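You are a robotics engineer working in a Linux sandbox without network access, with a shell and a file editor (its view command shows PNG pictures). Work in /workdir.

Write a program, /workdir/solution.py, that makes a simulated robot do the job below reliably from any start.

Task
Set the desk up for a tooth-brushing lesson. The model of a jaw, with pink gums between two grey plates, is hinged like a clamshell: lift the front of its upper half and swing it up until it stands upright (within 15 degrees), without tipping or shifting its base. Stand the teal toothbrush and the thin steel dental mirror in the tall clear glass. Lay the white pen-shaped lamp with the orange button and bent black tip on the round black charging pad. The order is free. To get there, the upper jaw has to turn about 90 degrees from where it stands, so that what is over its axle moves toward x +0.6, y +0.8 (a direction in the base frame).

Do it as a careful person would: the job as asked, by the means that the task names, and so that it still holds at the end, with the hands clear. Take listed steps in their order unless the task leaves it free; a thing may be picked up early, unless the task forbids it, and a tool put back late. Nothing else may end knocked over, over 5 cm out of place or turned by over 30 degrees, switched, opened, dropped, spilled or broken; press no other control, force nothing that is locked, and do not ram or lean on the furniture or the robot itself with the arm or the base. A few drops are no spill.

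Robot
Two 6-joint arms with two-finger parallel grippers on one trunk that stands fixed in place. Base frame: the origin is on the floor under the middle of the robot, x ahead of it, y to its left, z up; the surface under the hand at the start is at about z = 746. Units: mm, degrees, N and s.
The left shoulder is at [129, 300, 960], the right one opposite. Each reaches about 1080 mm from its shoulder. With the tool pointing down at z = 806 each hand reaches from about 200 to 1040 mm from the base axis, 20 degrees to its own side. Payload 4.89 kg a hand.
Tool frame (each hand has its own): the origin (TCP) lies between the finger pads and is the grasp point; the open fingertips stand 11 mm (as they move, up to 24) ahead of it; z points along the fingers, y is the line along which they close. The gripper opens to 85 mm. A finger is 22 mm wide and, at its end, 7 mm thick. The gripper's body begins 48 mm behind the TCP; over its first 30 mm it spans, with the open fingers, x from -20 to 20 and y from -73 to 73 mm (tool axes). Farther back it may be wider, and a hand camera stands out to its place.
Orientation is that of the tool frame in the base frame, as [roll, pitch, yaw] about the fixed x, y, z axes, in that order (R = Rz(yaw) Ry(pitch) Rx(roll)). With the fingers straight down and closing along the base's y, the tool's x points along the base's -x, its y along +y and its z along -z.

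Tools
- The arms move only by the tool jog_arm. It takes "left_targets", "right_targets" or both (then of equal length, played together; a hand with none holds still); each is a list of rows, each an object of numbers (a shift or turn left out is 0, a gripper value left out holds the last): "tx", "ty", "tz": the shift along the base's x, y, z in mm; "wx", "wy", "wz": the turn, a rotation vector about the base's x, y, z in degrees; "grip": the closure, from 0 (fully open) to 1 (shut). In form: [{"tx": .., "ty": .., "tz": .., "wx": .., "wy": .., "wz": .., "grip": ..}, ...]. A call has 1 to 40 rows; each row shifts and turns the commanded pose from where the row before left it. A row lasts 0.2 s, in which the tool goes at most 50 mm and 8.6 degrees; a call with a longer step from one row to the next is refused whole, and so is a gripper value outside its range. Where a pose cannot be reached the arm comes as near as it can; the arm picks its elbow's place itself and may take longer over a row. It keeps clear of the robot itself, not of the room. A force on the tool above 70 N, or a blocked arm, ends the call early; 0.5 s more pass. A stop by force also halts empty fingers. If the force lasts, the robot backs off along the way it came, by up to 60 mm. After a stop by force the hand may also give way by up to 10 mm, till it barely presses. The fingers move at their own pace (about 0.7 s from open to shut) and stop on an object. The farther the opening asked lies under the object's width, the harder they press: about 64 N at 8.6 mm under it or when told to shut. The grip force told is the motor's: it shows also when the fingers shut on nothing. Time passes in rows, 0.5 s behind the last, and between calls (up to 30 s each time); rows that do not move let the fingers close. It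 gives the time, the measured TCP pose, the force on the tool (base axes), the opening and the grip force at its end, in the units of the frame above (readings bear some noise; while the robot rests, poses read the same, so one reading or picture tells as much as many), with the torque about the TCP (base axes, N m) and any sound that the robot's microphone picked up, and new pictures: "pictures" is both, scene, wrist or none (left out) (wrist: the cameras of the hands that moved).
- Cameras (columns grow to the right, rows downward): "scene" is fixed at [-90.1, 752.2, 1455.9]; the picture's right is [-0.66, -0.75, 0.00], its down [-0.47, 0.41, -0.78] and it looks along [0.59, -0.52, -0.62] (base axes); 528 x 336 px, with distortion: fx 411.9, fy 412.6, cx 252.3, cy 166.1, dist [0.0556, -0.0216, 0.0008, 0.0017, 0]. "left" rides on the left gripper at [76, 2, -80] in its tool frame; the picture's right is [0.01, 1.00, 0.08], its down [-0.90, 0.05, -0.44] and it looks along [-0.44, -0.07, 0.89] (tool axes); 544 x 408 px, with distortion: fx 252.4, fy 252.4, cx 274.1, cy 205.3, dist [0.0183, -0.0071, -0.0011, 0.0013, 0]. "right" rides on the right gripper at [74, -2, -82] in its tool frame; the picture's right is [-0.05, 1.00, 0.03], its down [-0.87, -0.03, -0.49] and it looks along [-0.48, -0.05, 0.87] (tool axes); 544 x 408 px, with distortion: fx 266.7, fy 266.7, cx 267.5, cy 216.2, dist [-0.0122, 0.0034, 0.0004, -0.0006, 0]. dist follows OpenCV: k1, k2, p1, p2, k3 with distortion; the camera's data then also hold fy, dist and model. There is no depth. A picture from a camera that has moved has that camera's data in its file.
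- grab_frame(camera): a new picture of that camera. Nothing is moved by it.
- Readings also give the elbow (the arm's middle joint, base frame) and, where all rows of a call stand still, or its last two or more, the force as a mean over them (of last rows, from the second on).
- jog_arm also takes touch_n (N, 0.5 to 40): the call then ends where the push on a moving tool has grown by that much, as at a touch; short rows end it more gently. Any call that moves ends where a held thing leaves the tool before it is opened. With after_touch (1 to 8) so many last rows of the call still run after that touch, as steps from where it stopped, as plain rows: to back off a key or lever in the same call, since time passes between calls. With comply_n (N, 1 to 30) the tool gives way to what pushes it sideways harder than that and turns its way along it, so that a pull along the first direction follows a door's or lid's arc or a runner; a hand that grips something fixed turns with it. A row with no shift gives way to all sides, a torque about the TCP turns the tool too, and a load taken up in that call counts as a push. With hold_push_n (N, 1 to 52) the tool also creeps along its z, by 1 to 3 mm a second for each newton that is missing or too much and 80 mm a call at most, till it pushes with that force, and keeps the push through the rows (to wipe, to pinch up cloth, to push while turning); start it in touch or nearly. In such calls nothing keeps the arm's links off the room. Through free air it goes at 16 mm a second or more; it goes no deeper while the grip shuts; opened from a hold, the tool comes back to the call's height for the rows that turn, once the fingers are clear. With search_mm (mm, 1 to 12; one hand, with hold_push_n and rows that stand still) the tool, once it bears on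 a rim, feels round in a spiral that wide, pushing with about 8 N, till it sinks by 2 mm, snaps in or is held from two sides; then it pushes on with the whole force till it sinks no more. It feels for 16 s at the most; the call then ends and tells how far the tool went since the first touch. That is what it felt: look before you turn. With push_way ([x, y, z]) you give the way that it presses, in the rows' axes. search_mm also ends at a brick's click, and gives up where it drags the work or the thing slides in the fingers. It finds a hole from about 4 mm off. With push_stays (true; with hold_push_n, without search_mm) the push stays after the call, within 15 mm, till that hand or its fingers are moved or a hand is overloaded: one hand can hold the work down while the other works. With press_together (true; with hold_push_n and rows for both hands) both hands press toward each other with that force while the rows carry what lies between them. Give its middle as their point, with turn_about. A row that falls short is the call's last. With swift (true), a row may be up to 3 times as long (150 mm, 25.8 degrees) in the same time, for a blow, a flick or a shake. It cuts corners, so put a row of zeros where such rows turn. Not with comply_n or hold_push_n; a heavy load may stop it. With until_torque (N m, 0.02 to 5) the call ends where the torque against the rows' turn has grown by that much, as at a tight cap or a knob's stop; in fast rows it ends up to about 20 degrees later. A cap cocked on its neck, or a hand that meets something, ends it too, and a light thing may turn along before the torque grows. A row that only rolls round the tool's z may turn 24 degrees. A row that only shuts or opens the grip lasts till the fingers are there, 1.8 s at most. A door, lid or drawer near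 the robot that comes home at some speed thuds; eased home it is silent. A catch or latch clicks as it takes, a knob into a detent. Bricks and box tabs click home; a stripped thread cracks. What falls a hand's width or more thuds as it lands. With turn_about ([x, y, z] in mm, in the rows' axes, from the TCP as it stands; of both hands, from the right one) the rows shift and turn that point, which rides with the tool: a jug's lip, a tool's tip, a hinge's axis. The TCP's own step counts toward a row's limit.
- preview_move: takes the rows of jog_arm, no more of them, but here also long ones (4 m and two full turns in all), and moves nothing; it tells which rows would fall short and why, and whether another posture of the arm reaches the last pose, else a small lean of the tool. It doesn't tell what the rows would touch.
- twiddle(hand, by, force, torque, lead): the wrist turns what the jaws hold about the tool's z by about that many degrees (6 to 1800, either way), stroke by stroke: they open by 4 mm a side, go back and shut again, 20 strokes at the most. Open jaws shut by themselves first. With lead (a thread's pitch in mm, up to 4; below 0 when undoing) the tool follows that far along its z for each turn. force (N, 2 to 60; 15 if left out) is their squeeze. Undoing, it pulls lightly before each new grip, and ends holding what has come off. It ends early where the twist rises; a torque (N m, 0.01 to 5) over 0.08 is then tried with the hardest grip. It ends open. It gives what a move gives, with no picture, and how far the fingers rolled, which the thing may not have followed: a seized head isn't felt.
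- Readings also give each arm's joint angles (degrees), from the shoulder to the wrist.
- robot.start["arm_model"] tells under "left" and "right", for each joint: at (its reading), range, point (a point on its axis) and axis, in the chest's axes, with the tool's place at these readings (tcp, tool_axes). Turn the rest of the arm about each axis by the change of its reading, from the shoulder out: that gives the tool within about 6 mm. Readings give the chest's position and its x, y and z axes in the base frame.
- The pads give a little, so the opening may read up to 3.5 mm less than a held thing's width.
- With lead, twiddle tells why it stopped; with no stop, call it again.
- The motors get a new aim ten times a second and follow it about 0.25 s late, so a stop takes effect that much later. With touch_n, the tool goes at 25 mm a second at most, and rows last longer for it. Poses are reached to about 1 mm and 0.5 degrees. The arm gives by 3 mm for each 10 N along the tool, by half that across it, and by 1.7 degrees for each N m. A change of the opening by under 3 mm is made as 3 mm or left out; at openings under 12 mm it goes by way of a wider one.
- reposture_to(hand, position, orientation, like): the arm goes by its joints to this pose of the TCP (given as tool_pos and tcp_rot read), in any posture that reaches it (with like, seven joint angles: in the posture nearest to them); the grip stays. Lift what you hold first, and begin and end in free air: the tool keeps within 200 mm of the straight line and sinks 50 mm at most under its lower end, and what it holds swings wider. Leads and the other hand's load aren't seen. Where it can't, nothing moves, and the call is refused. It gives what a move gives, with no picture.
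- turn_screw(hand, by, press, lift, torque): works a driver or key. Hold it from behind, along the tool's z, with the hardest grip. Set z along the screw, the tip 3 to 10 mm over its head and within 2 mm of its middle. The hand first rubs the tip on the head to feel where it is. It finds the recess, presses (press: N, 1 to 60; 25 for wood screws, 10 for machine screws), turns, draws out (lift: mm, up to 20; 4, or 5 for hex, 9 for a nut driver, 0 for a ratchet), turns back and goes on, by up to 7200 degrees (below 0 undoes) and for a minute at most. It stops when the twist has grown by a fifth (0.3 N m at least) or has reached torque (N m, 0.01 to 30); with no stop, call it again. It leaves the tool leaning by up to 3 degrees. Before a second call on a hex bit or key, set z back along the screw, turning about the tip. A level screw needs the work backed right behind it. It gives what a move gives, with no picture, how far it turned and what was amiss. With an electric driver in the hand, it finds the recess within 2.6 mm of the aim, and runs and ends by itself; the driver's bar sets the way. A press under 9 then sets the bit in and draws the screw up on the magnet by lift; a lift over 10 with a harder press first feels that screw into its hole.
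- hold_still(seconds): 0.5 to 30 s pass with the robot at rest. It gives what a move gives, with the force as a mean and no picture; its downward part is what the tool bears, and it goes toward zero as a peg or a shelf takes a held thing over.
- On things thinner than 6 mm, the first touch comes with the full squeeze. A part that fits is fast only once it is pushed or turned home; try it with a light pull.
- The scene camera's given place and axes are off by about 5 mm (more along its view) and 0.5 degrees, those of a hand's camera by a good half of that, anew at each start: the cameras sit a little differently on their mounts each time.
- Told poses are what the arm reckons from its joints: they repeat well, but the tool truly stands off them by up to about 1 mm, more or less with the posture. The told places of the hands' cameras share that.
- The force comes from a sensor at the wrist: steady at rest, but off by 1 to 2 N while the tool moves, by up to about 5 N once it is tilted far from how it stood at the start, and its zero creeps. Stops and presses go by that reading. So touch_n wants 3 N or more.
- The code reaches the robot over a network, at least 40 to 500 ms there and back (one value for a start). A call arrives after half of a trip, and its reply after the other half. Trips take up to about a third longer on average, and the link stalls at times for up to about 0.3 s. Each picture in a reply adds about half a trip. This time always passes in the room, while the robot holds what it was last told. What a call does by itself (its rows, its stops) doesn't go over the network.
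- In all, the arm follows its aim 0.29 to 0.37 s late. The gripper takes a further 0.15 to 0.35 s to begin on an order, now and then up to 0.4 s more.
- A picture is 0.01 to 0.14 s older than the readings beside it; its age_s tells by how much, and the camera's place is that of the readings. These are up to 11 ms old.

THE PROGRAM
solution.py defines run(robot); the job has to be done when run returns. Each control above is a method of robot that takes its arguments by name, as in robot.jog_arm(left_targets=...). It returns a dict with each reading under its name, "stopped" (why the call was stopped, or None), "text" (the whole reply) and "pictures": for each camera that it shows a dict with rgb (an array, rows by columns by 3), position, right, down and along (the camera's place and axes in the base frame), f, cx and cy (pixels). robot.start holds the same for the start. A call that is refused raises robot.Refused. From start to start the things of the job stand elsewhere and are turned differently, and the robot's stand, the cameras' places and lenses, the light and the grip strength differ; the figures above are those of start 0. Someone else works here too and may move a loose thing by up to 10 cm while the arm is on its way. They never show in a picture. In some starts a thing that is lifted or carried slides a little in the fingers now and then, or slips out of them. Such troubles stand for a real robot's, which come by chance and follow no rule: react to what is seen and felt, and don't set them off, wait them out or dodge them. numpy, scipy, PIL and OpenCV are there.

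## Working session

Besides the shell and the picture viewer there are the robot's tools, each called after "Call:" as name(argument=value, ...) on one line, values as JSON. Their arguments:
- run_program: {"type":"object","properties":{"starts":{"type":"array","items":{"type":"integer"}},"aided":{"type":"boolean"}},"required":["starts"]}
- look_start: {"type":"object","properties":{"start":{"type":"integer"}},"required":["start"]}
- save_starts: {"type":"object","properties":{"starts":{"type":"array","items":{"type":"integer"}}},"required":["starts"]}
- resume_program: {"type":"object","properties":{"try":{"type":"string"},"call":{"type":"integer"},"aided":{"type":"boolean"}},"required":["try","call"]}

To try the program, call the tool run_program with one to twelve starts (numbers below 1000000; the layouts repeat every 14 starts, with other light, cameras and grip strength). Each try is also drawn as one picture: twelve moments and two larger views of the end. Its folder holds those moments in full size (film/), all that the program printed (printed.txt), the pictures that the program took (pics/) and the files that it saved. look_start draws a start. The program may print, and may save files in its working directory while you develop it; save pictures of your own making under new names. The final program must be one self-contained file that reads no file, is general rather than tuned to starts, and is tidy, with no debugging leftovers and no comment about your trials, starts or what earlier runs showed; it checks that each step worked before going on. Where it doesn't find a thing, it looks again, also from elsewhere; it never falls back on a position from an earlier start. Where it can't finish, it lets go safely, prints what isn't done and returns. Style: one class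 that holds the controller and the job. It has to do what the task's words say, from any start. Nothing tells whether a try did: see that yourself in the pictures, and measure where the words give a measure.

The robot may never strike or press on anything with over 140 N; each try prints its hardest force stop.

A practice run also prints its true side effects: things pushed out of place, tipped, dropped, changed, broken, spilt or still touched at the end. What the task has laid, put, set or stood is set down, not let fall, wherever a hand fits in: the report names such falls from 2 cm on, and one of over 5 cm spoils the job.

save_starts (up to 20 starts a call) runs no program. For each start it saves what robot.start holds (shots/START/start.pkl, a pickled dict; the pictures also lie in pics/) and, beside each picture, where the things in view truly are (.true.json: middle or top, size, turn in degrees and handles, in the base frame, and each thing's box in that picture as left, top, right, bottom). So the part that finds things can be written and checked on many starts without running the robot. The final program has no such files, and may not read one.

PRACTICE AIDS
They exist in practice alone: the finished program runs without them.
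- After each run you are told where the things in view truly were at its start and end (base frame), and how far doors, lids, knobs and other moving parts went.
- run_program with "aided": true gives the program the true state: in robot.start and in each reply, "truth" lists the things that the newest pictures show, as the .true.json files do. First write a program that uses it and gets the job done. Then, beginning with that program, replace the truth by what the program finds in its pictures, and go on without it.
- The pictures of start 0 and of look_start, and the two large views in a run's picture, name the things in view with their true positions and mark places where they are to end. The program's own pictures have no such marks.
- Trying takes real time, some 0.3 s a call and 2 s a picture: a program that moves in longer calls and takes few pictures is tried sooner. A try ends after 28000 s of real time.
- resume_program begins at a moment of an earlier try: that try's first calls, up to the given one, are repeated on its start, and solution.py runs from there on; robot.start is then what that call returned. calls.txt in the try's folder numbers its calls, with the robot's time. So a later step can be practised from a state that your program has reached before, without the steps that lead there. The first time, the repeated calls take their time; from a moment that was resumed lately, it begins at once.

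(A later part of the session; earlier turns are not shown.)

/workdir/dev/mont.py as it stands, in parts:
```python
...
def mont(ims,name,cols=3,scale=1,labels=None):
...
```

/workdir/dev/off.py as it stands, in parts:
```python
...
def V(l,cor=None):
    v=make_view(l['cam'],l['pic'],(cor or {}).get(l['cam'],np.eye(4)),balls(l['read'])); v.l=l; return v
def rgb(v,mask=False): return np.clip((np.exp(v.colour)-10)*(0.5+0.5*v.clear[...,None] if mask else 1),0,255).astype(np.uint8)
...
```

```bash
cd /workdir && cat dev/p2_vision.py
```

```text
# ---------------------------------------------------------------- outlines
# An outline is rows of: point (3), tangent (3), bulge, sign. A bulge moves the point sideways as
# seen, onto the silhouette of a round body. Seen from above, the thing lies left of the tangent;
# the sign tells whether its tint is higher (1) or lower (-1) there than outside, or unknown (0).

def line(start, end, count, sign=0, bulge=0.0):
    start, end = np.array(start, float), np.array(end, float)
    return np.column_stack([np.linspace(start, end, count), np.tile(unit(end - start), (count, 1)),
                            np.broadcast_to(bulge, count), np.full(count, sign)])


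def tube(start, end, radii, count, sign=0):
    radii = np.linspace(*np.broadcast_to(radii, 2), count)
    return np.vstack([line(start, end, count, sign, radii), line(end, start, count, sign, radii[::-1])])


def ring(middle, radius, count, sign=0):
    angle = np.linspace(0, 2 * np.pi, count, endpoint=False)
    outward = np.column_stack([np.cos(angle), np.sin(angle), 0 * angle])
    return np.column_stack([middle + radius * outward, np.cross(EZ, outward), 0 * angle,
                            np.full(count, sign)])


def butt(x, half_width, count, sign=0, z=0.0):
    """The end of a long thing: its rear end, or with a half width below 0 its front end."""
    return line((x, half_width, z), (x, -half_width, z), count, sign)


PALE = (-1, 0, 1)
# level is the height of the main outline in the thing's own frame; tint weighs log red, green, blue.
LOOKS = {
    "pad": Record(level=PAD_HEIGHT, tint=(-1.2, 0, 0.7), outline=ring(10 * EZ, PAD_RADIUS, 90, 1)),
    "desk": Record(level=0, tint=(0, 0.5, 0), outline=line((DESK_FRONT, 800, 0), (DESK_FRONT, -400, 0), 120, 1)),
    "lamp": Record(level=0, tint=(-0.2, 0, 0.7), outline=np.vstack([
        tube((-58, 0, 0), (58, 0, 0), 12.5, 22, 1), butt(-65, 7, 6, 1), butt(65, -7, 6, 1),
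        ring((35, 0, 13), 6.3, 14, -1), tube((70, 0, 0), (112, 0, 0), 4, 9, -1)])),
    "toothbrush": Record(level=0, tint=(-0.6, 0.6, 0), outline=np.vstack([
        tube((4, 0, 0), (116, 0, 0), 6.3, 24, 1), butt(0, 3, 7, 1), tube((124, 0, -2), (150, 0, -2), 3, 9, 1),
        tube((158, 0, 3), (177, 0, 3), 6.5, 5), butt(180, -4, 4, z=5)])),
    "mirror": Record(level=0, tint=(0, 0, 0), outline=np.vstack([
        tube((2, 0, 0), (106, 0, 0), 3.5, 24), butt(0, 2, 4), butt(108, -2.5, 2),
        tube((110, 0, 0), (127, 0, 0), 1.5, 5), ring((139.5, 0, 1), 10.3, 26)])),
    "glass": Record(level=GLASS_HEIGHT, tint=(-1.6, 0, 1.6), outline=np.vstack([
        tube((0, 0, 6), (0, 0, 134), (GLASS_FOOT_RADIUS, GLASS_RIM_RADIUS), 16, 1),
        ring(GLASS_HEIGHT * EZ, GLASS_RIM_RADIUS, 48, 1), ring(1.0 * EZ, GLASS_FOOT_RADIUS, 24, 1)])),
    "jaw": Record(level=5, tint=(-0.8, 0, 1), outline=np.vstack([
        line((-87, -28, 5), (1, -28, 5), 22, 1), line((1, 28, 5), (-87, 28, 5), 22, 1),
        butt(-90, 25, 16, 1, z=5), butt(4, -25, 16, 1, z=5), ring(KNOB + 4 * EZ, 10, 24)])),
}


# ---------------------------------------------------------------- pictures

def camera_pose(picture):
    pose = shift(*picture["position"])
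    pose[:3, :3] = np.column_stack([picture["right"], picture["down"], picture["along"]])
    return pose


def make_view(camera, picture, correction, robot_balls):
    """A picture made ready for use: undistorted, in log colours, with the robot masked out."""
    lens = np.array([[picture["f"], 0, picture["cx"]], [0, picture.get("fy", picture["f"]), picture["cy"]],
                     [0, 0, 1]])
    rgb = np.asarray(picture["rgb"], np.float32)
    maps = cv2.initUndistortRectifyMap(lens, np.array(picture.get("dist", np.zeros(5)), float), None, lens,
                                       rgb.shape[1::-1], cv2.CV_32FC1)
    rgb = cv2.remap(rgb, *maps, cv2.INTER_CUBIC, borderMode=cv2.BORDER_REPLICATE)
    told = camera_pose(picture)
    view = Record(camera=camera, lens=lens, told=told, pose=told @ correction, fields={},
                  colour=np.log(np.maximum(rgb, 0) + 10), clear=np.zeros(rgb.shape[:2], np.float32))
    view.clear[3:-3, 3:-3] = 1
    rim = ring(np.zeros(3), 1, 12)[:, :3]
    for *middle, radius in robot_balls:
        disc = carry(frame(middle, middle - view.pose[:3, 3], view.pose[:3, 0]), radius * rim)
        pixels = project(view, disc)
        if pixels.min() > -3000 and np.linalg.norm(middle - view.pose[:3, 3]) > radius + 20:
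            cv2.fillConvexPoly(view.clear, pixels.astype(np.int32), 0)
    return view


def project(view, points):
    local = (points - view.pose[:3, 3]) @ (view.pose[:3, :3] @ view.lens.T)
    return np.where(local[..., 2:] > 15, local[..., :2] / np.maximum(local[..., 2:], 15), -1e4)


def on_level(pose, lens, pixels, height):
    """Where the rays through these pixels meet a level plane."""
    rays = np.column_stack([pixels, np.ones(len(pixels))]) @ inverse(lens).T @ pose[:3, :3].T
    return pose[:3, 3] + rays * (height - pose[2, 3]) / rays[:, 2:]


def sample(image, pixels):
    return cv2.remap(image, pixels.astype(np.float32), None, cv2.INTER_LINEAR)


def edge_field(colour, tint):
    """Per pixel: the edge's direction, doubled, and the tint's slope, each at most 1 long."""
    smooth = cv2.GaussianBlur(colour, (0, 0), 0.7)
    dx, dy = cv2.Sobel(smooth, -1, 1, 0, scale=1 / 8), cv2.Sobel(smooth, -1, 0, 1, scale=1 / 8)
    xx, yy, xy = (dx * dx).mean(axis=2), (dy * dy).mean(axis=2), (dx * dy).mean(axis=2)
    edge = np.dstack([xx - yy, 2 * xy]) / (xx + yy + 0.04 ** 2)[..., None]
    slope = np.dstack([dx @ np.float32(tint), dy @ np.float32(tint)])
    return np.dstack([edge, slope / np.sqrt(np.sum(slope ** 2, axis=2, keepdims=True) + 0.04 ** 2)])


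def edge_weights(inward, sign):
    """What an edge field is multiplied with to tell how well it agrees with an outline."""
    x, y = inward[..., 0], inward[..., 1]
    plain = 1 - 0.7 * np.abs(sign)
    return np.stack([plain * (x * x - y * y), plain * 2 * x * y, 0.7 * sign * x, 0.7 * sign * y], axis=-1)


def agreement(views, name, poses, blur=0.0):
    """For each pose, how well the pictures show the thing's outline there: 0 not at all, 1 fully."""
    look = LOOKS[name]
    points = carry(poses, look.outline[:, :3])
    tangents = look.outline[:, 3:6] @ np.swapaxes(poses[:, :3, :3], 1, 2)
    total = seen = 0
    for view in views:
        if (name, blur) not in view.fields:
            field = edge_field(view.colour, look.tint) * view.clear[..., None]
            view.fields[name, blur] = cv2.GaussianBlur(field, (0, 0), blur) if blur else field
        edge = points + look.outline[:, 6:7] * unit(np.cross(points - view.pose[:3, 3], tangents))
        pixels = project(view, edge)
        along = unit(project(view, edge + tangents) - pixels)
        weights = edge_weights(along[..., ::-1] * (1, -1), look.outline[:, 7])
        total = total + np.sum(sample(view.fields[name, blur], pixels) * weights, axis=(1, 2))
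        seen = seen + sample(view.clear, pixels).sum(axis=1)
    return total / (0.7 * seen + 0.3 * len(views) * len(look.outline))


def displaced(pose, changes, pivot):
    """The pose after each of the changes (shift, rotation vector in degrees) in the pivot's frame."""
    moves = np.tile(np.eye(4), (len(changes), 1, 1))
    moves[:, :3, :3] = Rotation.from_rotvec(changes[:, 3:], degrees=True).as_matrix()
    moves[:, :3, 3] = changes[:, :3]
    return pivot @ moves @ inverse(pivot) @ pose


def fit(views, name, pose, reach, step, pivot=None):
    """The pose within reach (x, y, z and three turns, in the pivot's frame) that suits the pictures best."""
    if pivot is None:
        pivot = pose @ shift(*LOOKS[name].outline[:, :3].mean(axis=0))
    reach = np.array(reach, float)
    step = np.where(reach > 0, step, 0.0)
    grid = np.array(list(product(*[np.arange(-(r // s), r // s + 1) * s if r else [0.0]
                                   for r, s in zip(reach, step)])))
    nudges = np.array(list(product(*[(0, -s, s) if s else [0.0] for s in step])))

    def scores(changes, blur):
        found = [agreement(views, name, displaced(pose, part, pivot), blur)
                 for part in np.array_split(changes, len(changes) // 1500 + 1)]
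        return np.concatenate(found) - np.any(np.abs(changes) > reach + step, axis=1)

    coarse, results = scores(grid, 1.5), []
    for _ in range(3):
        change = grid[np.argmax(coarse)]
        coarse[np.all(np.abs(grid - change) <= 1.5 * step, axis=1)] = -1
        for size in (0.6, 0.6, 0.4, 0.4, 0.25, 0.15, 0.1):
            fine = scores(change + size * nudges, 0.0)
            change = change + size * nudges[np.argmax(fine)]
        results.append((fine.max(), change))
    score, change = max(results, key=lambda result: result[0])
    return Record(pose=displaced(pose, change[None], pivot)[0], score=score)


def level_grid(origin, low, high, pitch):
    """Points (rows along y, columns along x) that cover a rectangle of a frame's xy plane."""
    x, y = np.meshgrid(np.arange(low[0], high[0], pitch), np.arange(low[1], high[1], pitch))
    return np.dstack([x, y, 0 * x]) @ origin[:3, :3].T + origin[:3, 3]


def search(views, name, origin, low, high, pitch, yaws, count):
    """The likeliest poses of a thing whose frame lies in a rectangle of the origin's xy plane."""
    look = LOOKS[name]
    grid = level_grid(origin @ shift(z=look.level), low, high, pitch)
    field = seen = 0
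    for view in views:
        pixels = project(view, grid)
        clear = cv2.erode(sample(view.clear, pixels), np.ones((5, 5)))[..., None]
        field, seen = field + clear * edge_field(sample(view.colour, pixels), look.tint), seen + clear
    field = cv2.GaussianBlur(field / (seen + 0.5), (0, 0), 0.8)
    middle = look.outline[:, :3].mean(axis=0) * (1, 1, 0)
    inward = np.cross(EZ, look.outline[:, 3:6])
    points = look.outline[:, :3] - middle - look.outline[:, 6:7] * inward
    border = int(np.abs(points[:, :2]).max() / pitch)
    size = [fft.next_fast_len(length + border, True) for length in field.shape[:2]]
    spectrum = fft.rfft2(np.moveaxis(field, 2, 0), size)
    best, best_yaw = np.full((2,) + field.shape[:2], -np.inf)
    for yaw in yaws:
        spin = turn(EZ, yaw)
        x, y = np.rint(carry(spin, points)[:, :2] / pitch).astype(int).T
        kernel = np.zeros(size + [4], np.float32)
        np.add.at(kernel, (-y, -x), edge_weights(carry(spin, inward), look.outline[:, 7]))
        match = fft.irfft2(np.sum(spectrum * fft.rfft2(np.moveaxis(kernel, 2, 0)), axis=0), size)
        match = match[:best.shape[0], :best.shape[1]]
        best_yaw[match > best] = yaw
        best = np.maximum(best, match)
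    peaks = np.argwhere(best == ndimage.maximum_filter(best, int(14 / pitch)))
    peaks = peaks[np.argsort(-best[tuple(peaks.T)])[:count]]
    return [flat_pose(*grid[row, column] - look.level * EZ, yaw_of(origin) + best_yaw[row, column])
            @ shift(*-middle) for row, column in peaks]


def wood_grain(view, grid):
    """The view's fine texture on a grid of the desk's top, and where it shows bare wood."""
    pixels = project(view, grid)
    colour, clear = sample(view.colour, pixels), sample(view.clear, pixels) > 0.99
    soft = cv2.GaussianBlur(colour, (0, 0), 1.5)
    hue = soft[..., :2] - soft[..., 1:]
    usual = np.median(hue[clear], axis=0) if clear.any() else 0
    grey = colour.mean(axis=2)
    grain = cv2.GaussianBlur(grey, (0, 0), 0.8) - cv2.GaussianBlur(grey, (0, 0), 3.5)
    return np.clip(grain, -0.06, 0.06), clear & (np.linalg.norm(hue - usual, axis=2) < 0.13)


def grain_matches(first, second, slack):
    """Patches of wood seen in two views: where each lies in both, and how firmly in each direction."""
    (one, one_bare), (two, two_bare) = first, second
    half = 16
    bare = cv2.blur((one_bare & two_bare).astype(np.float32), (2 * half + 6,) * 2) > 0.97
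    edge = half + slack
    for row, column in product(range(edge, one.shape[0] - edge, 20), range(edge, one.shape[1] - edge, 20)):
        if not bare[row, column]:
            continue
        match = cv2.matchTemplate(two[row - edge:row + edge + 1, column - edge:column + edge + 1],
                                  one[row - half:row + half + 1, column - half:column + half + 1],
                                  cv2.TM_CCOEFF_NORMED)
        y, x = np.unravel_index(np.argmax(match), match.shape)
        if match[y, x] < 0.6 or not (0 < x < 2 * slack and 0 < y < 2 * slack):
            continue
        near = match[y - 1:y + 2, x - 1:x + 2].astype(float)
        twist = (near[0, 2] + near[2, 0] - near[0, 0] - near[2, 2]) / 4
        curve = np.array([[near[1] @ (-1, 2, -1), twist], [twist, near[:, 1] @ (-1, 2, -1)]])
        if np.linalg.eigvalsh(curve)[0] > 0.004:
            offset = np.linalg.solve(curve, [near[1] @ (-0.5, 0, 0.5), near[:, 1] @ (-0.5, 0, 0.5)])
            yield (column, row), offset + (column + x - slack, row + y - slack), np.linalg.cholesky(curve)


def calibrate(views, desk):
    """Finds the desk's height and how the hand cameras truly sit, by making the grain of all views agree."""
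    def corrections(values):
        return dict(zip(HANDS, displaced(np.eye(4), values[1:].reshape(2, 6), np.eye(4))))

    def misfit(values):
        fixes, errors = corrections(values), []
        for pair, pixels, firmness in pairs:
            one, two = (on_level(view.told @ fixes[view.camera], view.lens, seen, desk[2, 3] + values[0])
                        for view, seen in zip(pair, pixels))
            errors.append(np.einsum("ni,nij->nj", (one - two) @ desk[:3, :2], firmness).ravel())
        return np.concatenate(errors + [0.3 * values / ([20] + 2 * [3, 3, 4, 0.3, 0.3, 0.3])])

    values, low, pitch = np.zeros(13), np.array([DESK_FRONT - 15, -170]), 1.25
    for slack, tolerance in ((14, 0.5), (4, 0.15)):
        top = shift(z=values[0]) @ desk
        grid = level_grid(top, low, (330, 840), pitch)
        grains, pairs = [wood_grain(view, grid) for view in views], []
        for i, k in combinations(range(len(views)), 2):
            matches = list(grain_matches(grains[i], grains[k], slack))
            if matches:
                *cells, firmness = map(np.array, zip(*matches))
                pixels = [project(view, carry(top, np.pad(low + pitch * cell, ((0, 0), (0, 1)))))
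                          for view, cell in zip((views[i], views[k]), cells)]
                pairs.append(((views[i], views[k]), pixels, firmness))
        for loss in ("soft_l1", "cauchy"):
            values = optimize.least_squares(misfit, values, loss=loss, f_scale=tolerance).x
        for view in views:
            view.pose = view.told @ corrections(values)[view.camera]
    return Record(desk=shift(z=values[0]) @ desk, corrections=corrections(values), values=values,
                  support=int(np.sum(np.abs(misfit(values)) < 0.3)) // 2, total=len(misfit(values)) // 2)


def find_desk(views, height):
    """The desk's frame, from the charging pad and the front edge, with how well the pad was seen."""
    pads = [fit([view], "pad", guess, (6, 6, 12, 0, 0, 0), (3, 3, 6, 0, 0, 0)) for view in views
            for guess in search([view], "pad", shift(z=height), (150, -1100), (1250, 1100), 3.0, [0], 2)]
    pad = max(pads, key=lambda found: found.score)
    facing = flat_pose(*pad.pose[:3, 3], np.degrees(np.arctan2(pad.pose[1, 3], pad.pose[0, 3])))
    edge = fit(views, "desk", facing, (8, 0, 0, 0, 0, 65), (4, 0, 0, 0, 0, 1), pivot=facing)
    return Record(pose=flat_pose(*pad.pose[:2, 3], height, yaw_of(edge.pose)), score=pad.score, edge=edge.score,
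                  all=sorted(round(p.score, 2) for p in pads))
```

```bash
cd /workdir && cat dev/p3_job.py
```

```text
# ---------------------------------------------------------------- the job

class Lesson:
    """Drives the robot through the job. A step that fails raises RuntimeError and is tried anew."""

    def __init__(self, robot):
        self.robot = robot
        self.reading = robot.start
        chest = np.array(robot.start["chest position"])
        self.arms = {hand: Record(base=chest + robot.start["arm_model"][hand]["point"][0], side=side)
                     for hand, side in zip(HANDS, (-1, 1))}
        self.mounts = {hand: inverse(self.pose(hand)) @ camera_pose(robot.start["pictures"][hand])
                       for hand in HANDS}
        self.corrections = {camera: np.eye(4) for camera in HANDS + ("scene",)}
        self.desk = None
        self.places = {}
        self.jaw_angle = 0.0
        self.clutter = []
        self.loads = dict.fromkeys(HANDS)

    # ------------------------------------------------------------ moving

    def pose(self, hand):
        pose = shift(*self.reading[hand + "_tool_pos"])
        pose[:3, :3] = Rotation.from_euler("xyz", self.reading[hand + "_tcp_rot"], degrees=True).as_matrix()
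        return pose

    def opening(self, hand):
        return self.reading[hand + "_grip_width"]

    def jog(self, hand, rows, **options):
        """Plays rows on one hand and tells why they were stopped, if they were."""
        for first in range(0, len(rows), 40):
            self.reading = self.robot.jog_arm(**{hand + "_targets": rows[first:first + 40]}, **options)
            if self.reading["stopped"]:
                return self.reading["stopped"]
        return None

    def play(self, hand, path, **options):
        keys = ("tx", "ty", "tz", "wx", "wy", "wz")
        rows = [dict(zip(keys, map(float, step))) for step in np.hstack(steps_of(path))]
        return self.jog(hand, rows + [{"tx": 0.0}], **options)

    def follow(self, hand, path):
        """Moves along a path and makes sure that the hand arrived."""
        stopped = self.play(hand, path)
        mm, degrees = gap_between(self.pose(hand), path[-1])
        if stopped or mm > 10 or degrees > 4:
            raise RuntimeError(stopped or f"the {hand} hand fell {mm:.0f} mm short")

    def move(self, hand, goal, mm=15.0):
        """Moves straight to a pose near by, and takes out what error is left."""
        self.follow(hand, straight(self.pose(hand), goal, mm, 3.0))
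        if gap_between(self.pose(hand), goal)[0] > 0.8:
            self.follow(hand, straight(self.pose(hand), goal, mm, 3.0))

    def feel(self, hand, goal, mm=1.0, force=3.0):
        """Creeps toward a pose and tells whether something was touched on the way."""
        stopped = self.play(hand, straight(self.pose(hand), goal, mm, 1.0), touch_n=force)
        return bool(stopped)

    def set_fingers(self, hand, opening):
        grip = float(np.clip(1 - opening / FULL_OPENING, 0, 1))
        self.jog(hand, [{"grip": grip}, {"tx": 0.0}])

    # ------------------------------------------------------------ planning

    def obstacles(self, ignore=()):
        found = [(name, block(self.desk, *corners)) for name, corners in KEEP_OUT.items()]
        found += [("clutter", block(shift(*spot), (0, 0, -7), (0, 0, 7), 18)) for spot in self.clutter]
        for name, pose in self.places.items():
            if name == "glass":
                filled = bool(self.in_glass)
                found.append((name, block(pose, (0, 0, 0), (0, 0, GLASS_HEIGHT), GLASS_RIM_RADIUS + 1)))
                if filled:
                    top = GLASS_FLOOR + max(LONG_THINGS[rod].ends[1] for rod in self.in_glass)
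                    found.append((name, block(pose, (0, 0, GLASS_HEIGHT), (0, 0, top), 48)))
            elif name == "jaw":
                upper = pose @ turn(EY, self.jaw_angle)
                found += [(name, block(pose, (-93, -42, -HINGE_HEIGHT), (9, 42, 4))),
                          (name, block(upper, (-92, -38, -22), (6, 38, 7))),
                          (name, block(upper @ shift(*KNOB), (0, 0, -22), (0, 0, 6), 10))]
            elif name == "pad":
                found.append((name, block(pose, (0, 0, 0), (0, 0, PAD_HEIGHT), PAD_RADIUS)))
            else:
                thing = LONG_THINGS[name]
                found.append((name, block(pose, (thing.ends[0], 0, -thing.radius),
                                          (thing.ends[1], 0, thing.radius + 3), thing.radius)))
        return [obstacle for name, obstacle in found if name not in ignore]

    def tool_balls(self, hand, opening=None, load=None):
        balls = gripper_balls(self.opening(hand) if opening is None else opening)
        load = load or self.loads[hand]
        return np.vstack([balls, rod_balls(load.name, load.pose)]) if load else balls

    def room(self, hand, poses, opening=None, ignore=(), load=None):
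        """For each pose, the arm's least distance from the furniture and things; -inf out of reach."""
        reached = posture(self.arms[hand], poses).reached
        result = np.full(len(poses), -np.inf)
        if reached.any():
            middles, radii = arm_balls(self.arms[hand], poses[reached], self.tool_balls(hand, opening, load))
            result[reached] = np.min([(distance_to(obstacle, middles) - radii).min(axis=1)
                                      for obstacle in self.obstacles(ignore)], axis=0)
        return result

    def arms_apart(self, hand, poses, other_pose=None):
        """The least distance between the two arms while one goes through these poses."""
        other = OTHER[hand]
        other_pose = self.pose(other) if other_pose is None else other_pose
        mine, my_radii = arm_balls(self.arms[hand], poses, self.tool_balls(hand))
        theirs, their_radii = arm_balls(self.arms[other], other_pose[None], self.tool_balls(other))
        spans = np.linalg.norm(mine[:, :, None] - theirs[0], axis=-1)
        return (spans - my_radii[:, None] - their_radii).min()

    def route(self, hand, goal):
        """A short path to a pose that keeps well clear of everything, or None."""
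        arm, start = self.arms[hand], self.pose(hand)
        pace = (36.0, 6.5) if self.loads[hand] else (48.0, 8.3)
        ends = np.array([start, goal])
        if self.arms_apart(hand, goal[None]) < 5:
            return None
        margin = np.clip(self.room(hand, ends).min() - 2, -25, 15)
        apart = min(25.0, self.arms_apart(hand, ends) - 2)
        lowest = min(start[2, 3], goal[2, 3])
        for pull, erect in ((0, False), (100, False), (-80, False), (0, True), (150, True)):
            ways = []
            for rise in (None, 0, 45, 90, 140, 200, 280, 380):
                stops = [start, goal]
                for end in ends if rise is not None else ():
                    via = shift(*pull * unit(arm.base - end[:3, 3])[:2], max(lowest + rise - end[2, 3], 0)) @ end
                    stops.insert(-1, frame(via[:3, 3], -EZ, arm.base - via[:3, 3]) if erect else via)
                legs = [sweep(arm, a, b, *pace)[1:] for a, b in zip(stops, stops[1:])
                        if b is goal or not np.allclose(a, b)]
                path = np.concatenate([start[None]] + legs)
                room = self.room(hand, path[1:])
                if room.min() > margin:
                    ways.append((np.sum(1 + (np.maximum(50 - room, 0) / 15) ** 2), path))
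            for _, path in sorted(ways, key=lambda way: way[0]):
                if self.arms_apart(hand, path) > apart:
                    return path
        return None

    def travel(self, hand, goal):
        """Goes to a pose through free air; the other arm makes way if it has to."""
        path = self.route(hand, goal)
        if path is None and not self.loads[OTHER[hand]]:
            self.park(OTHER[hand])
            path = self.route(hand, goal)
        if path is None:
            raise RuntimeError(f"no free way for the {hand} hand")
        self.follow(hand, path)

    def park(self, hand):
        """Takes a hand up and out to its own side."""
        arm = self.arms[hand]
        for out, aside, up in ((380, 60, 190), (380, -40, 190), (330, -150, 220), (330, 120, 260)):
            goal = frame(arm.base + (out, -arm.side * aside, up), -EZ, -EX)
            path = self.route(hand, goal) if self.room(hand, goal[None])[0] > 25 else None
            if path is not None:
                self.follow(hand, path)
                return

    def best(self, options, wanted, least, **how):
        """Of options (cost, hand, poses), the cheapest, where room short of that wanted counts as cost."""
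        scores = np.full(len(options), np.inf)
        for hand in HANDS:
            mine = [i for i, option in enumerate(options) if option.hand == hand]
            if mine:
                starts = np.cumsum([0] + [len(options[i].poses) for i in mine[:-1]])
                poses = np.concatenate([options[i].poses for i in mine])
                room = np.minimum.reduceat(self.room(hand, poses, **how), starts)
                costs = [options[i].cost for i in mine] + 100 * (np.maximum(wanted - room, 0) / wanted) ** 2
                scores[mine] = np.where(room > least, costs, np.inf)
        if not np.isfinite(scores).any():
            raise RuntimeError("there is no room or reach for the hand")
        return options[int(np.argmin(scores))]

    # ------------------------------------------------------------ looking

    def snap(self, camera):
        picture = self.robot.grab_frame(camera=camera)["pictures"][camera]
        return make_view(camera, picture, self.corrections[camera])

    def look(self, hands, target, distance, toward=EZ, top=None, either_way=True):
        """Pictures a target from about the direction toward, with top at the picture's top."""
        options = []
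        sides = [unit(toward + np.tan(np.radians(lean)) * turn(EZ, around)[:3, 0])
                 for lean, around in [(0, 0), *product((12, 25, 40, 55), range(0, 360, 45))]]
        for hand in hands:
            now, mount = self.pose(hand), self.mounts[hand]
            aim = inverse(frame(mount[:3, 3], mount[:3, :3] @ (0, -0.2, 1), EX))
            for side, around, scale in product(sides, range(0, 360, 30), (1, 1.4)):
                up = turn(EZ, around)[:3, :3] @ (now[:3, 0] if top is None else top)
                pose = frame(target + scale * distance * side, -side, up) @ aim
                astray = min(around, 360 - around)
                astray = min(astray, 180 - astray) if either_way else astray
                cost = np.degrees(np.arccos(min(side @ unit(toward), 1))) + 40 * (scale - 1) \
                    + (0 if top is None else 0.3 * astray) + 3 * (1 - pose[:3, 0] @ now[:3, 0]) \
                    + 0.01 * np.linalg.norm(pose[:3, 3] - now[:3, 3])
                options.append(Record(cost=cost, hand=hand, poses=pose[None]))
        choice = self.best(options, 45, 20)
        self.travel(choice.hand, choice.poses[0])
        return self.snap(choice.hand)

    # ------------------------------------------------------------ picking and placing

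    def plan_pick(self, name):
        """The best way to take a lying thing across its body, from above."""
        thing, place = LONG_THINGS[name], self.places[name]
        options = []
        for hand, (rank, along), flip, pitch, lean in product(
                HANDS, enumerate(thing.grips), (0, 180), (0, 12, -12, 22, -22, 32, -32, 40, -40),
                (0, 8, -8, 16, -16, 26, -26)):
            corner = FINGER_HALF_WIDTH * np.sin(np.radians(abs(pitch))) \
                + (thing.opening / 2 + 7) * np.sin(np.radians(abs(lean)))
            grasp = place @ shift(along, 0, corner + 1 - thing.axis_height) @ turn(EX, 180 + lean) \
                @ turn(EY, pitch) @ shift(0.2 * pitch, 0, -FINGERTIP) @ turn(EZ, flip)
            poses = [shift(z=45) @ grasp, shift(z=20) @ grasp, grasp]
            if name == "lamp":
                poses.append(frame(self.places["pad"][:3, 3] + 60 * EZ, -EZ, -self.desk[:3, 0]))
            cost = 3 * rank + 0.5 * abs(pitch) + (12 / thing.radius) * abs(lean) \
                + 0.03 * np.linalg.norm(poses[-1][:3, 3] - self.arms[hand].base) \
                + 2 * (1 - grasp[:3, 0] @ self.pose(hand)[:3, 0])
            options.append(Record(cost=cost, hand=hand, poses=np.array(poses), grasp=grasp, lean=lean))
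        return self.best(options, 14, 1, opening=thing.opening, ignore=(name, "desk"))

    def pick(self, name):
        thing = LONG_THINGS[name]
        plan = self.plan_pick(name)
        hand, grasp = plan.hand, plan.grasp
        self.travel(hand, shift(z=45) @ grasp)
        self.confirm(name, hand)
        self.set_fingers(hand, thing.opening)
        self.move(hand, shift(z=22) @ grasp)
        if self.feel(hand, shift(z=4) @ grasp, mm=3.0):
            self.move(hand, shift(z=45) @ grasp)
            raise RuntimeError(f"the fingers met something beside the {name}")
        if self.feel(hand, shift(z=-8) @ grasp):
            self.move(hand, shift(z=1.2) @ self.pose(hand))
        self.set_fingers(hand, 0)
        if abs(self.opening(hand) - 2 * thing.radius + 1.5) > 3.5:
            self.set_fingers(hand, thing.opening)
            self.move(hand, shift(z=45) @ grasp)
            raise RuntimeError(f"the fingers missed the {name}")
        held = inverse(self.pose(hand)) @ self.places.pop(name) @ turn(EX, plan.lean)
        held[1, 3] = 0
        self.loads[hand] = Record(name=name, pose=held)
        self.move(hand, shift(z=45) @ self.pose(hand), mm=10)
        return hand

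    def lay_lamp(self):
        self.locate("lamp")
        hand = self.pick("lamp")
        self.check_load(hand)
        thing, load = LONG_THINGS["lamp"], self.loads[hand]
        now = yaw_of(self.pose(hand) @ load.pose)
        options = []
        for spin in range(-180, 180, 15):
            place = flat_pose(*self.places["pad"][:3, 3], now + spin) \
                @ shift(-20, 0, PAD_HEIGHT + thing.axis_height)
            pose = place @ inverse(load.pose)
            options.append(Record(cost=0.1 * abs(spin), hand=hand, place=place,
                                  poses=np.array([shift(z=30) @ pose, pose])))
        plan = self.best(options, 40, 3, opening=thing.opening, ignore=("pad", "desk"))
        self.travel(hand, plan.poses[0])
        self.check_load(hand)
        self.move(hand, shift(z=5) @ plan.poses[1])
        self.feel(hand, shift(z=-6) @ plan.poses[1])
        self.set_fingers(hand, thing.opening)
        self.loads[hand] = None
        self.places["lamp"] = plan.place
        self.move(hand, shift(z=60) @ self.pose(hand))
        self.set_fingers(hand, FULL_OPENING)

    # ------------------------------------------------------------ the jaw

    def plan_swing(self, goal):
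        """The best way to hold the knob and take it round the hinge to the angle goal."""
        jaw = self.places["jaw"]
        options = []
        for hand, flip, slant in product(HANDS, (0, 180), range(10, 101, 6)):
            hold = shift(*KNOB) @ turn(EY, 180 - slant) @ turn(EZ, flip) @ shift(z=-13)
            poses = [jaw @ turn(EY, angle) @ hold for angle in np.linspace(self.jaw_angle, goal, 12)]
            poses = np.array([poses[0] @ shift(z=-45), *poses, poses[-1] @ shift(z=-45)])
            if np.abs(np.diff(posture(self.arms[hand], poses).roll)).max() < 90:
                cost = 0.5 * max(abs(slant - self.jaw_angle) + 8, abs(slant - goal)) \
                    + 0.01 * np.linalg.norm(poses[0][:3, 3] - self.pose(hand)[:3, 3])
                options.append(Record(cost=cost, hand=hand, poses=poses, hold=hold, goal=goal))
        return self.best(options, 25, 5, opening=36, ignore=("jaw",))

    def open_jaw(self):
        self.locate("jaw")
        plan = self.plan_swing(89)
        hand = plan.hand
        self.travel(hand, plan.poses[0])
        self.confirm("jaw", hand)
        self.set_fingers(hand, 36)
        self.move(hand, plan.poses[1], mm=10)
        self.set_fingers(hand, 13)
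        arc = [self.places["jaw"] @ turn(EY, angle) @ plan.hold
               for angle in np.linspace(self.jaw_angle, plan.goal, 36)]
        self.follow(hand, np.array(arc))
        self.jaw_angle = plan.goal
        self.set_fingers(hand, 36)
        self.move(hand, plan.poses[-1], mm=10)
        self.set_fingers(hand, FULL_OPENING)

    # ------------------------------------------------------------ the mirror and the toothbrush

    def head_holds(self, name):
        """Tool poses, in a rod's frame, that hold its head from beyond its end."""
        thing = LONG_THINGS[name]
        origin = (thing.ends[1] - thing.head_depth + FINGERTIP) * EX
        return [frame(origin, -EX, EZ) @ turn(EZ, roll) for roll in thing.head_rolls]

    def side_holds(self, giver):
        """Tool poses, in a held rod's frame, that hold its handle beside the giver's fingers."""
        taken = carry(inverse(self.loads[giver].pose), [(FINGERTIP - 4) * EZ])[0, 0]
        along = taken + 48 if taken < 55 else taken - 42
        return [shift(along) @ turn(EX, around) @ shift(z=-12) @ turn(EZ, flip)
                for around, flip in product((0, 90, 270), (0, 180))]

    def plan_handover(self, giver, holds):
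        """Where the giver should hold its rod out, and which of the holds the other hand takes."""
        taker, load = OTHER[giver], self.loads[giver]
        middle = np.mean(LONG_THINGS[load.name].ends)
        toward = unit((self.arms[taker].base - self.arms[giver].base))
        spots = carry(self.desk, list(product(range(-500, 101, 60), range(0, 701, 70), (130, 190, 260))))
        attitudes = []
        for around, tilt, roll in product((0, 25, -25, 50, -50), (45, 60, 30, 80), (0, 90, 180, 270)):
            tool = turn(EZ, around) @ frame((0, 0, 0), -EZ, toward) @ turn(EY, tilt) @ turn(EZ, roll)
            tool = shift(*-carry(tool @ load.pose, [middle * EX])[0]) @ tool
            for hold in holds:
                pointing = (tool @ load.pose @ hold)[:3, 2]
                if pointing[2] < 0.2 and pointing @ toward < -0.2:
                    cost = 0.1 * abs(around) + 20 * (pointing[2] + 1) ** 2 + 20 * (tool[2, 2] + 1) ** 2
                    attitudes.append((cost, tool, hold))
        local = carry(inverse(self.desk), spots)
        below = spots - np.outer(local[:, 2] - 20, EZ)
        free = np.min([distance_to(obstacle, below) for obstacle in self.obstacles(("desk", "clutter"))], axis=0)
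        spot_costs = 0.3 * np.maximum(DESK_FRONT + 140 - local[:, 0], 0) + 0.1 * local[:, 2] \
            + 0.2 * np.maximum(100 - free, 0) + 0.02 * np.linalg.norm(spots - self.pose(giver)[:3, 3], axis=1)
        costs = spot_costs[:, None] + [cost for cost, _, _ in attitudes]
        order = np.argsort(costs, axis=None)
        for batch in np.array_split(order, max(len(order) // 300, 1)):
            pairs = list(zip(*np.unravel_index(batch, costs.shape)))
            gives = np.array([shift(*spots[i]) @ attitudes[k][1] for i, k in pairs])
            takes = gives @ load.pose @ np.array([attitudes[k][2] for _, k in pairs])
            room = np.min([self.room(giver, gives), self.room(giver, gives @ shift(z=-70)),
                           self.room(taker, takes), self.room(taker, takes @ shift(z=-60))], axis=0)
            for index in np.flatnonzero(room > 35):
                return gives[index], attitudes[pairs[index][1]][2]
        raise RuntimeError("there is no place to hand the rod over")

    def hand_over(self, giver, holds):
        taker, load = OTHER[giver], self.loads[giver]
        give, hold = self.plan_handover(giver, holds)
        self.travel(giver, give)
        self.travel(taker, give @ load.pose @ hold @ shift(z=-60))
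        self.check_load(giver, taker)
        take = self.pose(giver) @ load.pose @ hold
        self.set_fingers(taker, 36)
        self.move(taker, take @ shift(z=-35))
        self.move(taker, take, mm=8)
        self.set_fingers(taker, 0)
        self.loads[taker] = Record(name=load.name, pose=inverse(hold))
        self.set_fingers(giver, 36)
        self.loads[giver] = None
        self.move(giver, self.pose(giver) @ shift(z=-70))
        self.set_fingers(giver, FULL_OPENING)
        self.check_load(taker, giver)
        return taker

    def plan_insertion(self, hand, load, offset):
        """The best way to bring a rod's foot over the glass and down to its bottom."""
        foot = self.places["glass"][:3, 3] + offset
        options = []
        for around, (lean, way) in product(range(0, 360, 20), [(0, 0), *product((8, 16), range(0, 360, 45))]):
            upright = turn(EZ, around) @ turn(EY, -90) @ inverse(load.pose)
            leaning = turn(turn(EZ, way)[:3, 0], lean) @ upright
            poses = np.array([shift(*foot + (GLASS_HEIGHT + 28) * EZ) @ leaning,
                              shift(*foot + (GLASS_HEIGHT - 20) * EZ) @ leaning,
                              shift(*foot + (GLASS_HEIGHT - 70) * EZ) @ upright,
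                              shift(*foot + GLASS_FLOOR * EZ) @ upright])
            rolls = posture(self.arms[hand], np.array([self.pose(hand), poses[0]])).roll
            options.append(Record(cost=lean + 0.05 * abs(rolls[1] - rolls[0]), hand=hand, poses=poses))
        return self.best(options, 35, 8, opening=20, ignore=("glass", "desk", "clutter", "lamp", "toothbrush"))

    def stand(self, name):
        self.locate("glass")
        self.locate(name)
        hand = self.pick(name)
        self.check_load(hand)
        holds = self.head_holds(name)
        offset = self.desk[:3, 1] * (-9 if self.in_glass else 3)
        try:
            self.plan_insertion(OTHER[hand], Record(name=name, pose=inverse(holds[0])), offset)
        except RuntimeError:
            hand = self.hand_over(hand, self.side_holds(hand))
        hand = self.hand_over(hand, holds)
        plan = self.plan_insertion(hand, self.loads[hand], offset)
        self.travel(hand, plan.poses[0])
        self.check_load(hand)
        self.confirm("glass", hand)
        self.feel(hand, plan.poses[1], mm=4)
        self.feel(hand, plan.poses[2], mm=4)
        self.feel(hand, shift(z=10) @ plan.poses[3], mm=4)
        self.feel(hand, shift(z=-10) @ plan.poses[3])
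        self.set_fingers(hand, self.opening(hand) + 8.5)
        self.loads[hand] = None
        self.in_glass.append(name)
        self.move(hand, shift(z=60) @ self.pose(hand), mm=6)
        self.set_fingers(hand, FULL_OPENING)
        self.snap(hand)
```

```bash
cd /workdir && cat dev/tail_aided.py && cat dev/off.py dev/t_cal.py dev/mont.py
```

```text
import pickle, time, traceback
class Spy:
    def __init__(s, robot):
        s.r=robot; s.start=robot.start; s.Refused=robot.Refused; s.T={}; s.log=[]; s.tag=''; s.last=robot.start; s.n=0; s.job=None
        s.upd(robot.start)
        for c in ('scene','left','right'): s.keep(c,robot.start,'start')
    def upd(s,r):
        s.fresh=[]
        for t in r.get('truth',[]) or []:
            k=t['name']+('_top' if 'top' in t else ''); s.T[k]=t; s.fresh.append(k)
    def keep(s,c,r,tag):
        j=s.job
        s.log.append(dict(tag=tag,cam=c,n=s.n,pic=r['pictures'][c],T=dict(s.T),fresh=s.fresh,read={k:v for k,v in s.last.items() if k not in('pictures','truth','text','arm_model')},
            loads={h:(l.name,l.pose.copy()) for h,l in j.loads.items() if l} if j else {}, places={k:v.copy() for k,v in j.places.items()} if j else {}))
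    def grab_frame(s,camera):
        r=s.r.grab_frame(camera=camera); s.n+=1; s.upd(r); s.keep(camera,r,s.tag or traceback.extract_stack()[-3].name); return r
    def jog_arm(s,**k):
        r=s.r.jog_arm(**k); s.n+=1; s.last=r
        h='left' if 'left_targets' in k else 'right'; rows=k[h+'_targets']
        if r['stopped'] or 'grip' in rows[0] or 'touch_n' in k or 'sound' in r['text']:
            print(f"  [{s.n}] t={r['time']} {h} grip={rows[0].get('grip',-1):.2f} w={r[h+'_grip_width']} gf={r[h+'_gripper_force']} pos={r[h+'_tool_pos']} F={r[h+'_contact_force']} {r['stopped'] or ''}",[l for l in r['text'].split('\n') if 'sound' in l] or '')
        return r
    def __getattr__(s,a): return getattr(s.r,a)
NAMES={'lamp':'curing light','toothbrush':'toothbrush','mirror':'mouth mirror','glass':'tall glass','jaw':'upper jaw'}
class Aided(Lesson):
    def true(s,name):
        T=s.robot.T; t=T[NAMES[name]]; z=s.desk[2,3]
        if name=='glass': return shift(*t['centre'][:2],z)
        if name=='jaw':
            s.jaw_angle=t['now']; return flat_pose(*t['pivot'],np.degrees(np.arctan2(t['axis'][1],t['axis'][0]))-90)
        th=LONG_THINGS[name]
        return flat_pose(*t['centre'][:2],t['foot_top_z'][0]+th.axis_height,t['yaw'])@shift(-np.mean(th.ends),3.5 if name=='lamp' else 0)
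    def locate(s,name):
        s.robot.tag='locate '+name
        s.places[name]=p=s.true(name)
        if name in LONG_THINGS:
            h=s.plan_pick(name).hand
            c=carry(p,[np.mean(LONG_THINGS[name].ends)*EX])[0]
            s.look([h],c,200,top=p[:3,0])
        elif name=='jaw':
            c=carry(p,[(-45,0,5)])[0]
            s.look(HANDS,c,190,toward=unit(EZ+0.7*p[:3,1]))
            s.look(HANDS,c,190,toward=unit(EZ-0.7*p[:3,1]))
            s.look(HANDS,c,180,top=-p[:3,0])
        elif not s.in_glass:
            s.look(HANDS,p[:3,3]+100*EZ,230)
            s.look(HANDS,p[:3,3]+80*EZ,260,toward=unit(EZ+0.7*s.desk[:3,1]))
        s.places[name]=s.true(name); s.robot.tag=''
        if gap_between(p,s.places[name])[0]>3: print('MOVED',name,gap_between(p,s.places[name]))
    def confirm(s,name,hand):
        s.robot.tag='confirm '+name; s.snap(hand); s.robot.tag=''
        g=gap_between(s.true(name),s.places[name])
        if g[0]>3: print('MOVED at confirm',name,g); s.places[name]=s.true(name); raise RuntimeError('moved')
    def check_load(s,hand,other=None):
        l=s.loads[hand]; s.robot.tag='load '+l.name; s.snap(hand)
        if other: s.snap(other)
        s.robot.tag=''
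        t=s.robot.T[NAMES[l.name]]; P=s.pose(hand); c=carry(l.pose,[np.mean(LONG_THINGS[l.name].ends)*EX])[0]
        print('load',l.name,hand,'centre err in tool',np.round(carry(inverse(P),[t['centre']])[0]-c,1),'tilt',t['tilt'],'exp',round(np.degrees(np.arccos((P@l.pose)[2,2]))),NAMES[l.name] in s.robot.fresh)
    def survey(s):
        s.robot.tag='survey'; d=s.desk
        for hand,ys in (('left',(620,480,400)),('right',(120,200,300))):
            for y,top,tw in zip(ys,((-1,0,0),(0,1,0),(0,-1,0)),((-.3,0,1),(0.1,.45,1),(0.1,-.45,1))):
                try: s.look([hand],carry(d,[(0,y,0)])[0],340,toward=unit(d[:3,:3]@tw),top=d[:3,:3]@top,either_way=False)
                except RuntimeError as e: print('survey',hand,e)
        s.robot.tag=''
def run(robot):
    spy=Spy(robot); s=Aided(spy); spy.job=s; s.in_glass=[]
    try:
        p=spy.T['charging pad_top']; s.desk=flat_pose(*p['top'][:2],p['top'][2]-11.5,p['yaw']+90)
        s.places['pad']=s.desk
        for n in NAMES: s.places[n]=s.true(n)
        s.survey()
        for f in (s.lay_lamp,s.open_jaw,lambda:s.stand('mirror'),lambda:s.stand('toothbrush')):
            for k in range(2):
                print('STEP',f.__name__,spy.last['time'],'cpu',round(time.process_time(),1))
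                try: f(); break
                except RuntimeError as e:
                    print('FAIL',e,traceback.format_exc()[-500:])
                    for h in HANDS:
                        s.loads[h]=None; s.set_fingers(h,40); s.play(h,straight(s.pose(h),shift(z=60)@s.pose(h))); s.set_fingers(h,85); s.snap(h)
        spy.tag='final'
        s.look(HANDS,s.places['glass'][:3,3]+100*EZ,260); s.look(HANDS,s.places['glass'][:3,3]+100*EZ,260,toward=unit(EZ-s.desk[:3,0]))
        j=s.places['jaw']; s.look(HANDS,j[:3,3]+20*EZ,260,toward=unit(EZ-j[:3,0])); s.look(HANDS,j[:3,3]+20*EZ,260,toward=unit(EZ+j[:3,1]))
        s.look(HANDS,s.desk[:3,3],260)
        for h in HANDS: s.park(h)
    finally:
        pickle.dump(spy.log,open('log.pkl','wb'))
import pickle, time, glob, sys
exec(open('/workdir/dev/p1_geo.py').read()+open('/workdir/dev/p2_vision.py').read())
from mont import mont
np.set_printoptions(suppress=True,precision=1,linewidth=200)
ARMS={'left':Record(base=np.array([60,420,960.]),side=-1),'right':Record(base=np.array([60,-420,960.]),side=1)}
def tool(read,h):
    p=shift(*read[h+'_tool_pos']); p[:3,:3]=Rotation.from_euler('xyz',read[h+'_tcp_rot'],degrees=True).as_matrix(); return p
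def balls(read):
    out=[]
    for h in HANDS:
        m,r=arm_balls(ARMS[h],tool(read,h)[None],gripper_balls(read[h+'_grip_width'])); out.append(np.column_stack([m[0],r]))
    return np.vstack(out)
def V(l,cor=None):
    v=make_view(l['cam'],l['pic'],(cor or {}).get(l['cam'],np.eye(4)),balls(l['read'])); v.l=l; return v
def rgb(v,mask=False): return np.clip((np.exp(v.colour)-10)*(0.5+0.5*v.clear[...,None] if mask else 1),0,255).astype(np.uint8)
def draw(v,items,mask=False):
    im=rgb(v,mask)
    for name,pose in items:
        o=LOOKS[name].outline; p=carry(pose,o[:,:3]); t=o[:,3:6]@pose[:3,:3].T
        for x,y in project(v,p+o[:,6:7]*unit(np.cross(p-v.pose[:3,3],t))):
            if 0<=x<im.shape[1]-1 and 0<=y<im.shape[0]-1: im[int(y+.5),int(x+.5)]=(0,255,255)
    return im
NAMES={'lamp':'curing light','toothbrush':'toothbrush','mirror':'mouth mirror','glass':'tall glass','jaw':'upper jaw'}
def true(T,name):
    if name=='pad': p=T['charging pad_top']; return flat_pose(*p['top'][:2],p['top'][2]-11.5,p['yaw']+90)
    t=T[NAMES[name]]
    if name=='glass': return shift(*t['centre'][:2],t['centre'][2]-70)
    if name=='jaw': return flat_pose(*t['pivot'],np.degrees(np.arctan2(t['axis'][1],t['axis'][0]))-90)
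    th=LONG_THINGS[name]
    return flat_pose(*t['centre'][:2],t['foot_top_z'][0]+th.axis_height,t['yaw'])@shift(-np.mean(th.ends),4 if name=='lamp' else 0)
def err(name,pose,tr):
    m=shift(*LOOKS[name].outline[:,:3].mean(0)); d=inverse(tr@m)@pose@m; return np.r_[d[:3,3],0 if name=='glass' else yaw_of(d)]
from off import *
for f in sorted(glob.glob('../runs/00[34]*/log.pkl')):
    L=pickle.load(open(f,'rb')); vs=[V(l) for l in L if l['tag'] in('start','survey')]
    t=time.time(); d=find_desk(vs[:3],750); c=calibrate(vs[1:],d.pose)
    print(f[8:-8],len(vs),round(c.desk[2,3]-L[0]['T']['toothbrush']['foot_top_z'][0],1),c.values[1:],c.support,c.total,round(time.time()-t,1))
    pickle.dump(c,open(f.replace('log.','cal.').replace('../runs/','cache/').replace('/cal','_cal'),'wb'))
import numpy as np, cv2
from PIL import Image
def mont(ims,name,cols=3,scale=1,labels=None):
    ims=[cv2.resize(np.ascontiguousarray(i),None,fx=scale,fy=scale,interpolation=cv2.INTER_CUBIC if scale>1 else cv2.INTER_AREA) for i in ims]
    ims=[np.dstack([i]*3) if i.ndim==2 else i for i in ims]
    H=max(i.shape[0] for i in ims);W=max(i.shape[1] for i in ims)
    M=np.zeros((H*((len(ims)+cols-1)//cols),W*cols,3),np.uint8)
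    for k,i in enumerate(ims):
        M[k//cols*H:k//cols*H+i.shape[0],k%cols*W:k%cols*W+i.shape[1]]=i
        cv2.putText(M,str(k) if labels is None else str(labels[k]),(k%cols*W+3,k//cols*H+14),0,0.45,(255,255,0),1)
    Image.fromarray(M).save(name)
```

```bash
cd /workdir/dev && ls cache && cat > t_show.py <<'E'
from off import *
f=sys.argv[1]; L=pickle.load(open(f'../runs/{f}/log.pkl','rb'))
for i,l in enumerate(L): print(i,l['tag'],l['cam'],l['n'],l['read']['time'],end=' | ')
idx=[int(a) for a in sys.argv[2:]]
mont([rgb(V(L[i]),False) for i in idx],'/tmp/a.png',3,1,[f"{i} {L[i]['tag']} {L[i]['cam']}" for i in idx])
E
python t_show.py 004_start8 0 1 2 3 4 5 6 7 8
```

```text
003_start0_cal.pkl
004_start11_cal.pkl
004_start12_cal.pkl
004_start1_cal.pkl
004_start2_cal.pkl
004_start4_cal.pkl
004_start8_cal.pkl
0 start scene 0 0.0 | 1 start left 0 0.0 | 2 start right 0 0.0 | 3 survey left 2 1.7 | 4 survey left 4 5.7 | 5 survey left 6 11.9 | 6 survey right 8 14.2 | 7 survey right 11 21.9 | 8 survey right 13 27.9 | 9 locate lamp right 15 32.8 | 10 confirm lamp right 17 35.2 | 11 run left 21 41.5 | 12 run right 25 47.8 | 13 locate lamp right 27 50.1 | 14 confirm lamp right 29 52.3 | 15 load lamp right 38 68.8 | 16 load lamp right 40 75.0 | 17 locate jaw left 48 88.4 | 18 locate jaw left 50 92.6 | 19 locate jaw right 53 101.1 | 20 confirm jaw left 56 112.5 | 21 locate glass left 67 139.7 | 22 locate glass left 69 142.8 | 23 locate mirror left 71 146.5 | 24 confirm mirror left 73 148.7 | 25 load mirror left 81 162.8 | 26 load mirror left 84 175.4 | 27 load mirror right 85 175.4 | 28 load mirror right 94 191.3 | 29 load mirror left 95 191.3 | 30 load mirror right 97 196.8 | 31 confirm glass right 98 196.8 | 32 stand right 106 219.1 | 33 locate toothbrush left 108 224.1 | 34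 confirm toothbrush left 110 226.4 | 35 load toothbrush left 119 241.5 | 36 load toothbrush left 122 250.8 | 37 load toothbrush right 123 250.8 | 38 load toothbrush right 132 266.5 | 39 load toothbrush left 133 266.5 | 40 load toothbrush right 135 272.9 | 41 confirm glass right 136 272.9 | 42 stand right 144 287.2 | 43 final right 146 289.5 | 44 final right 148 292.6 | 45 final left 152 309.5 | 
```

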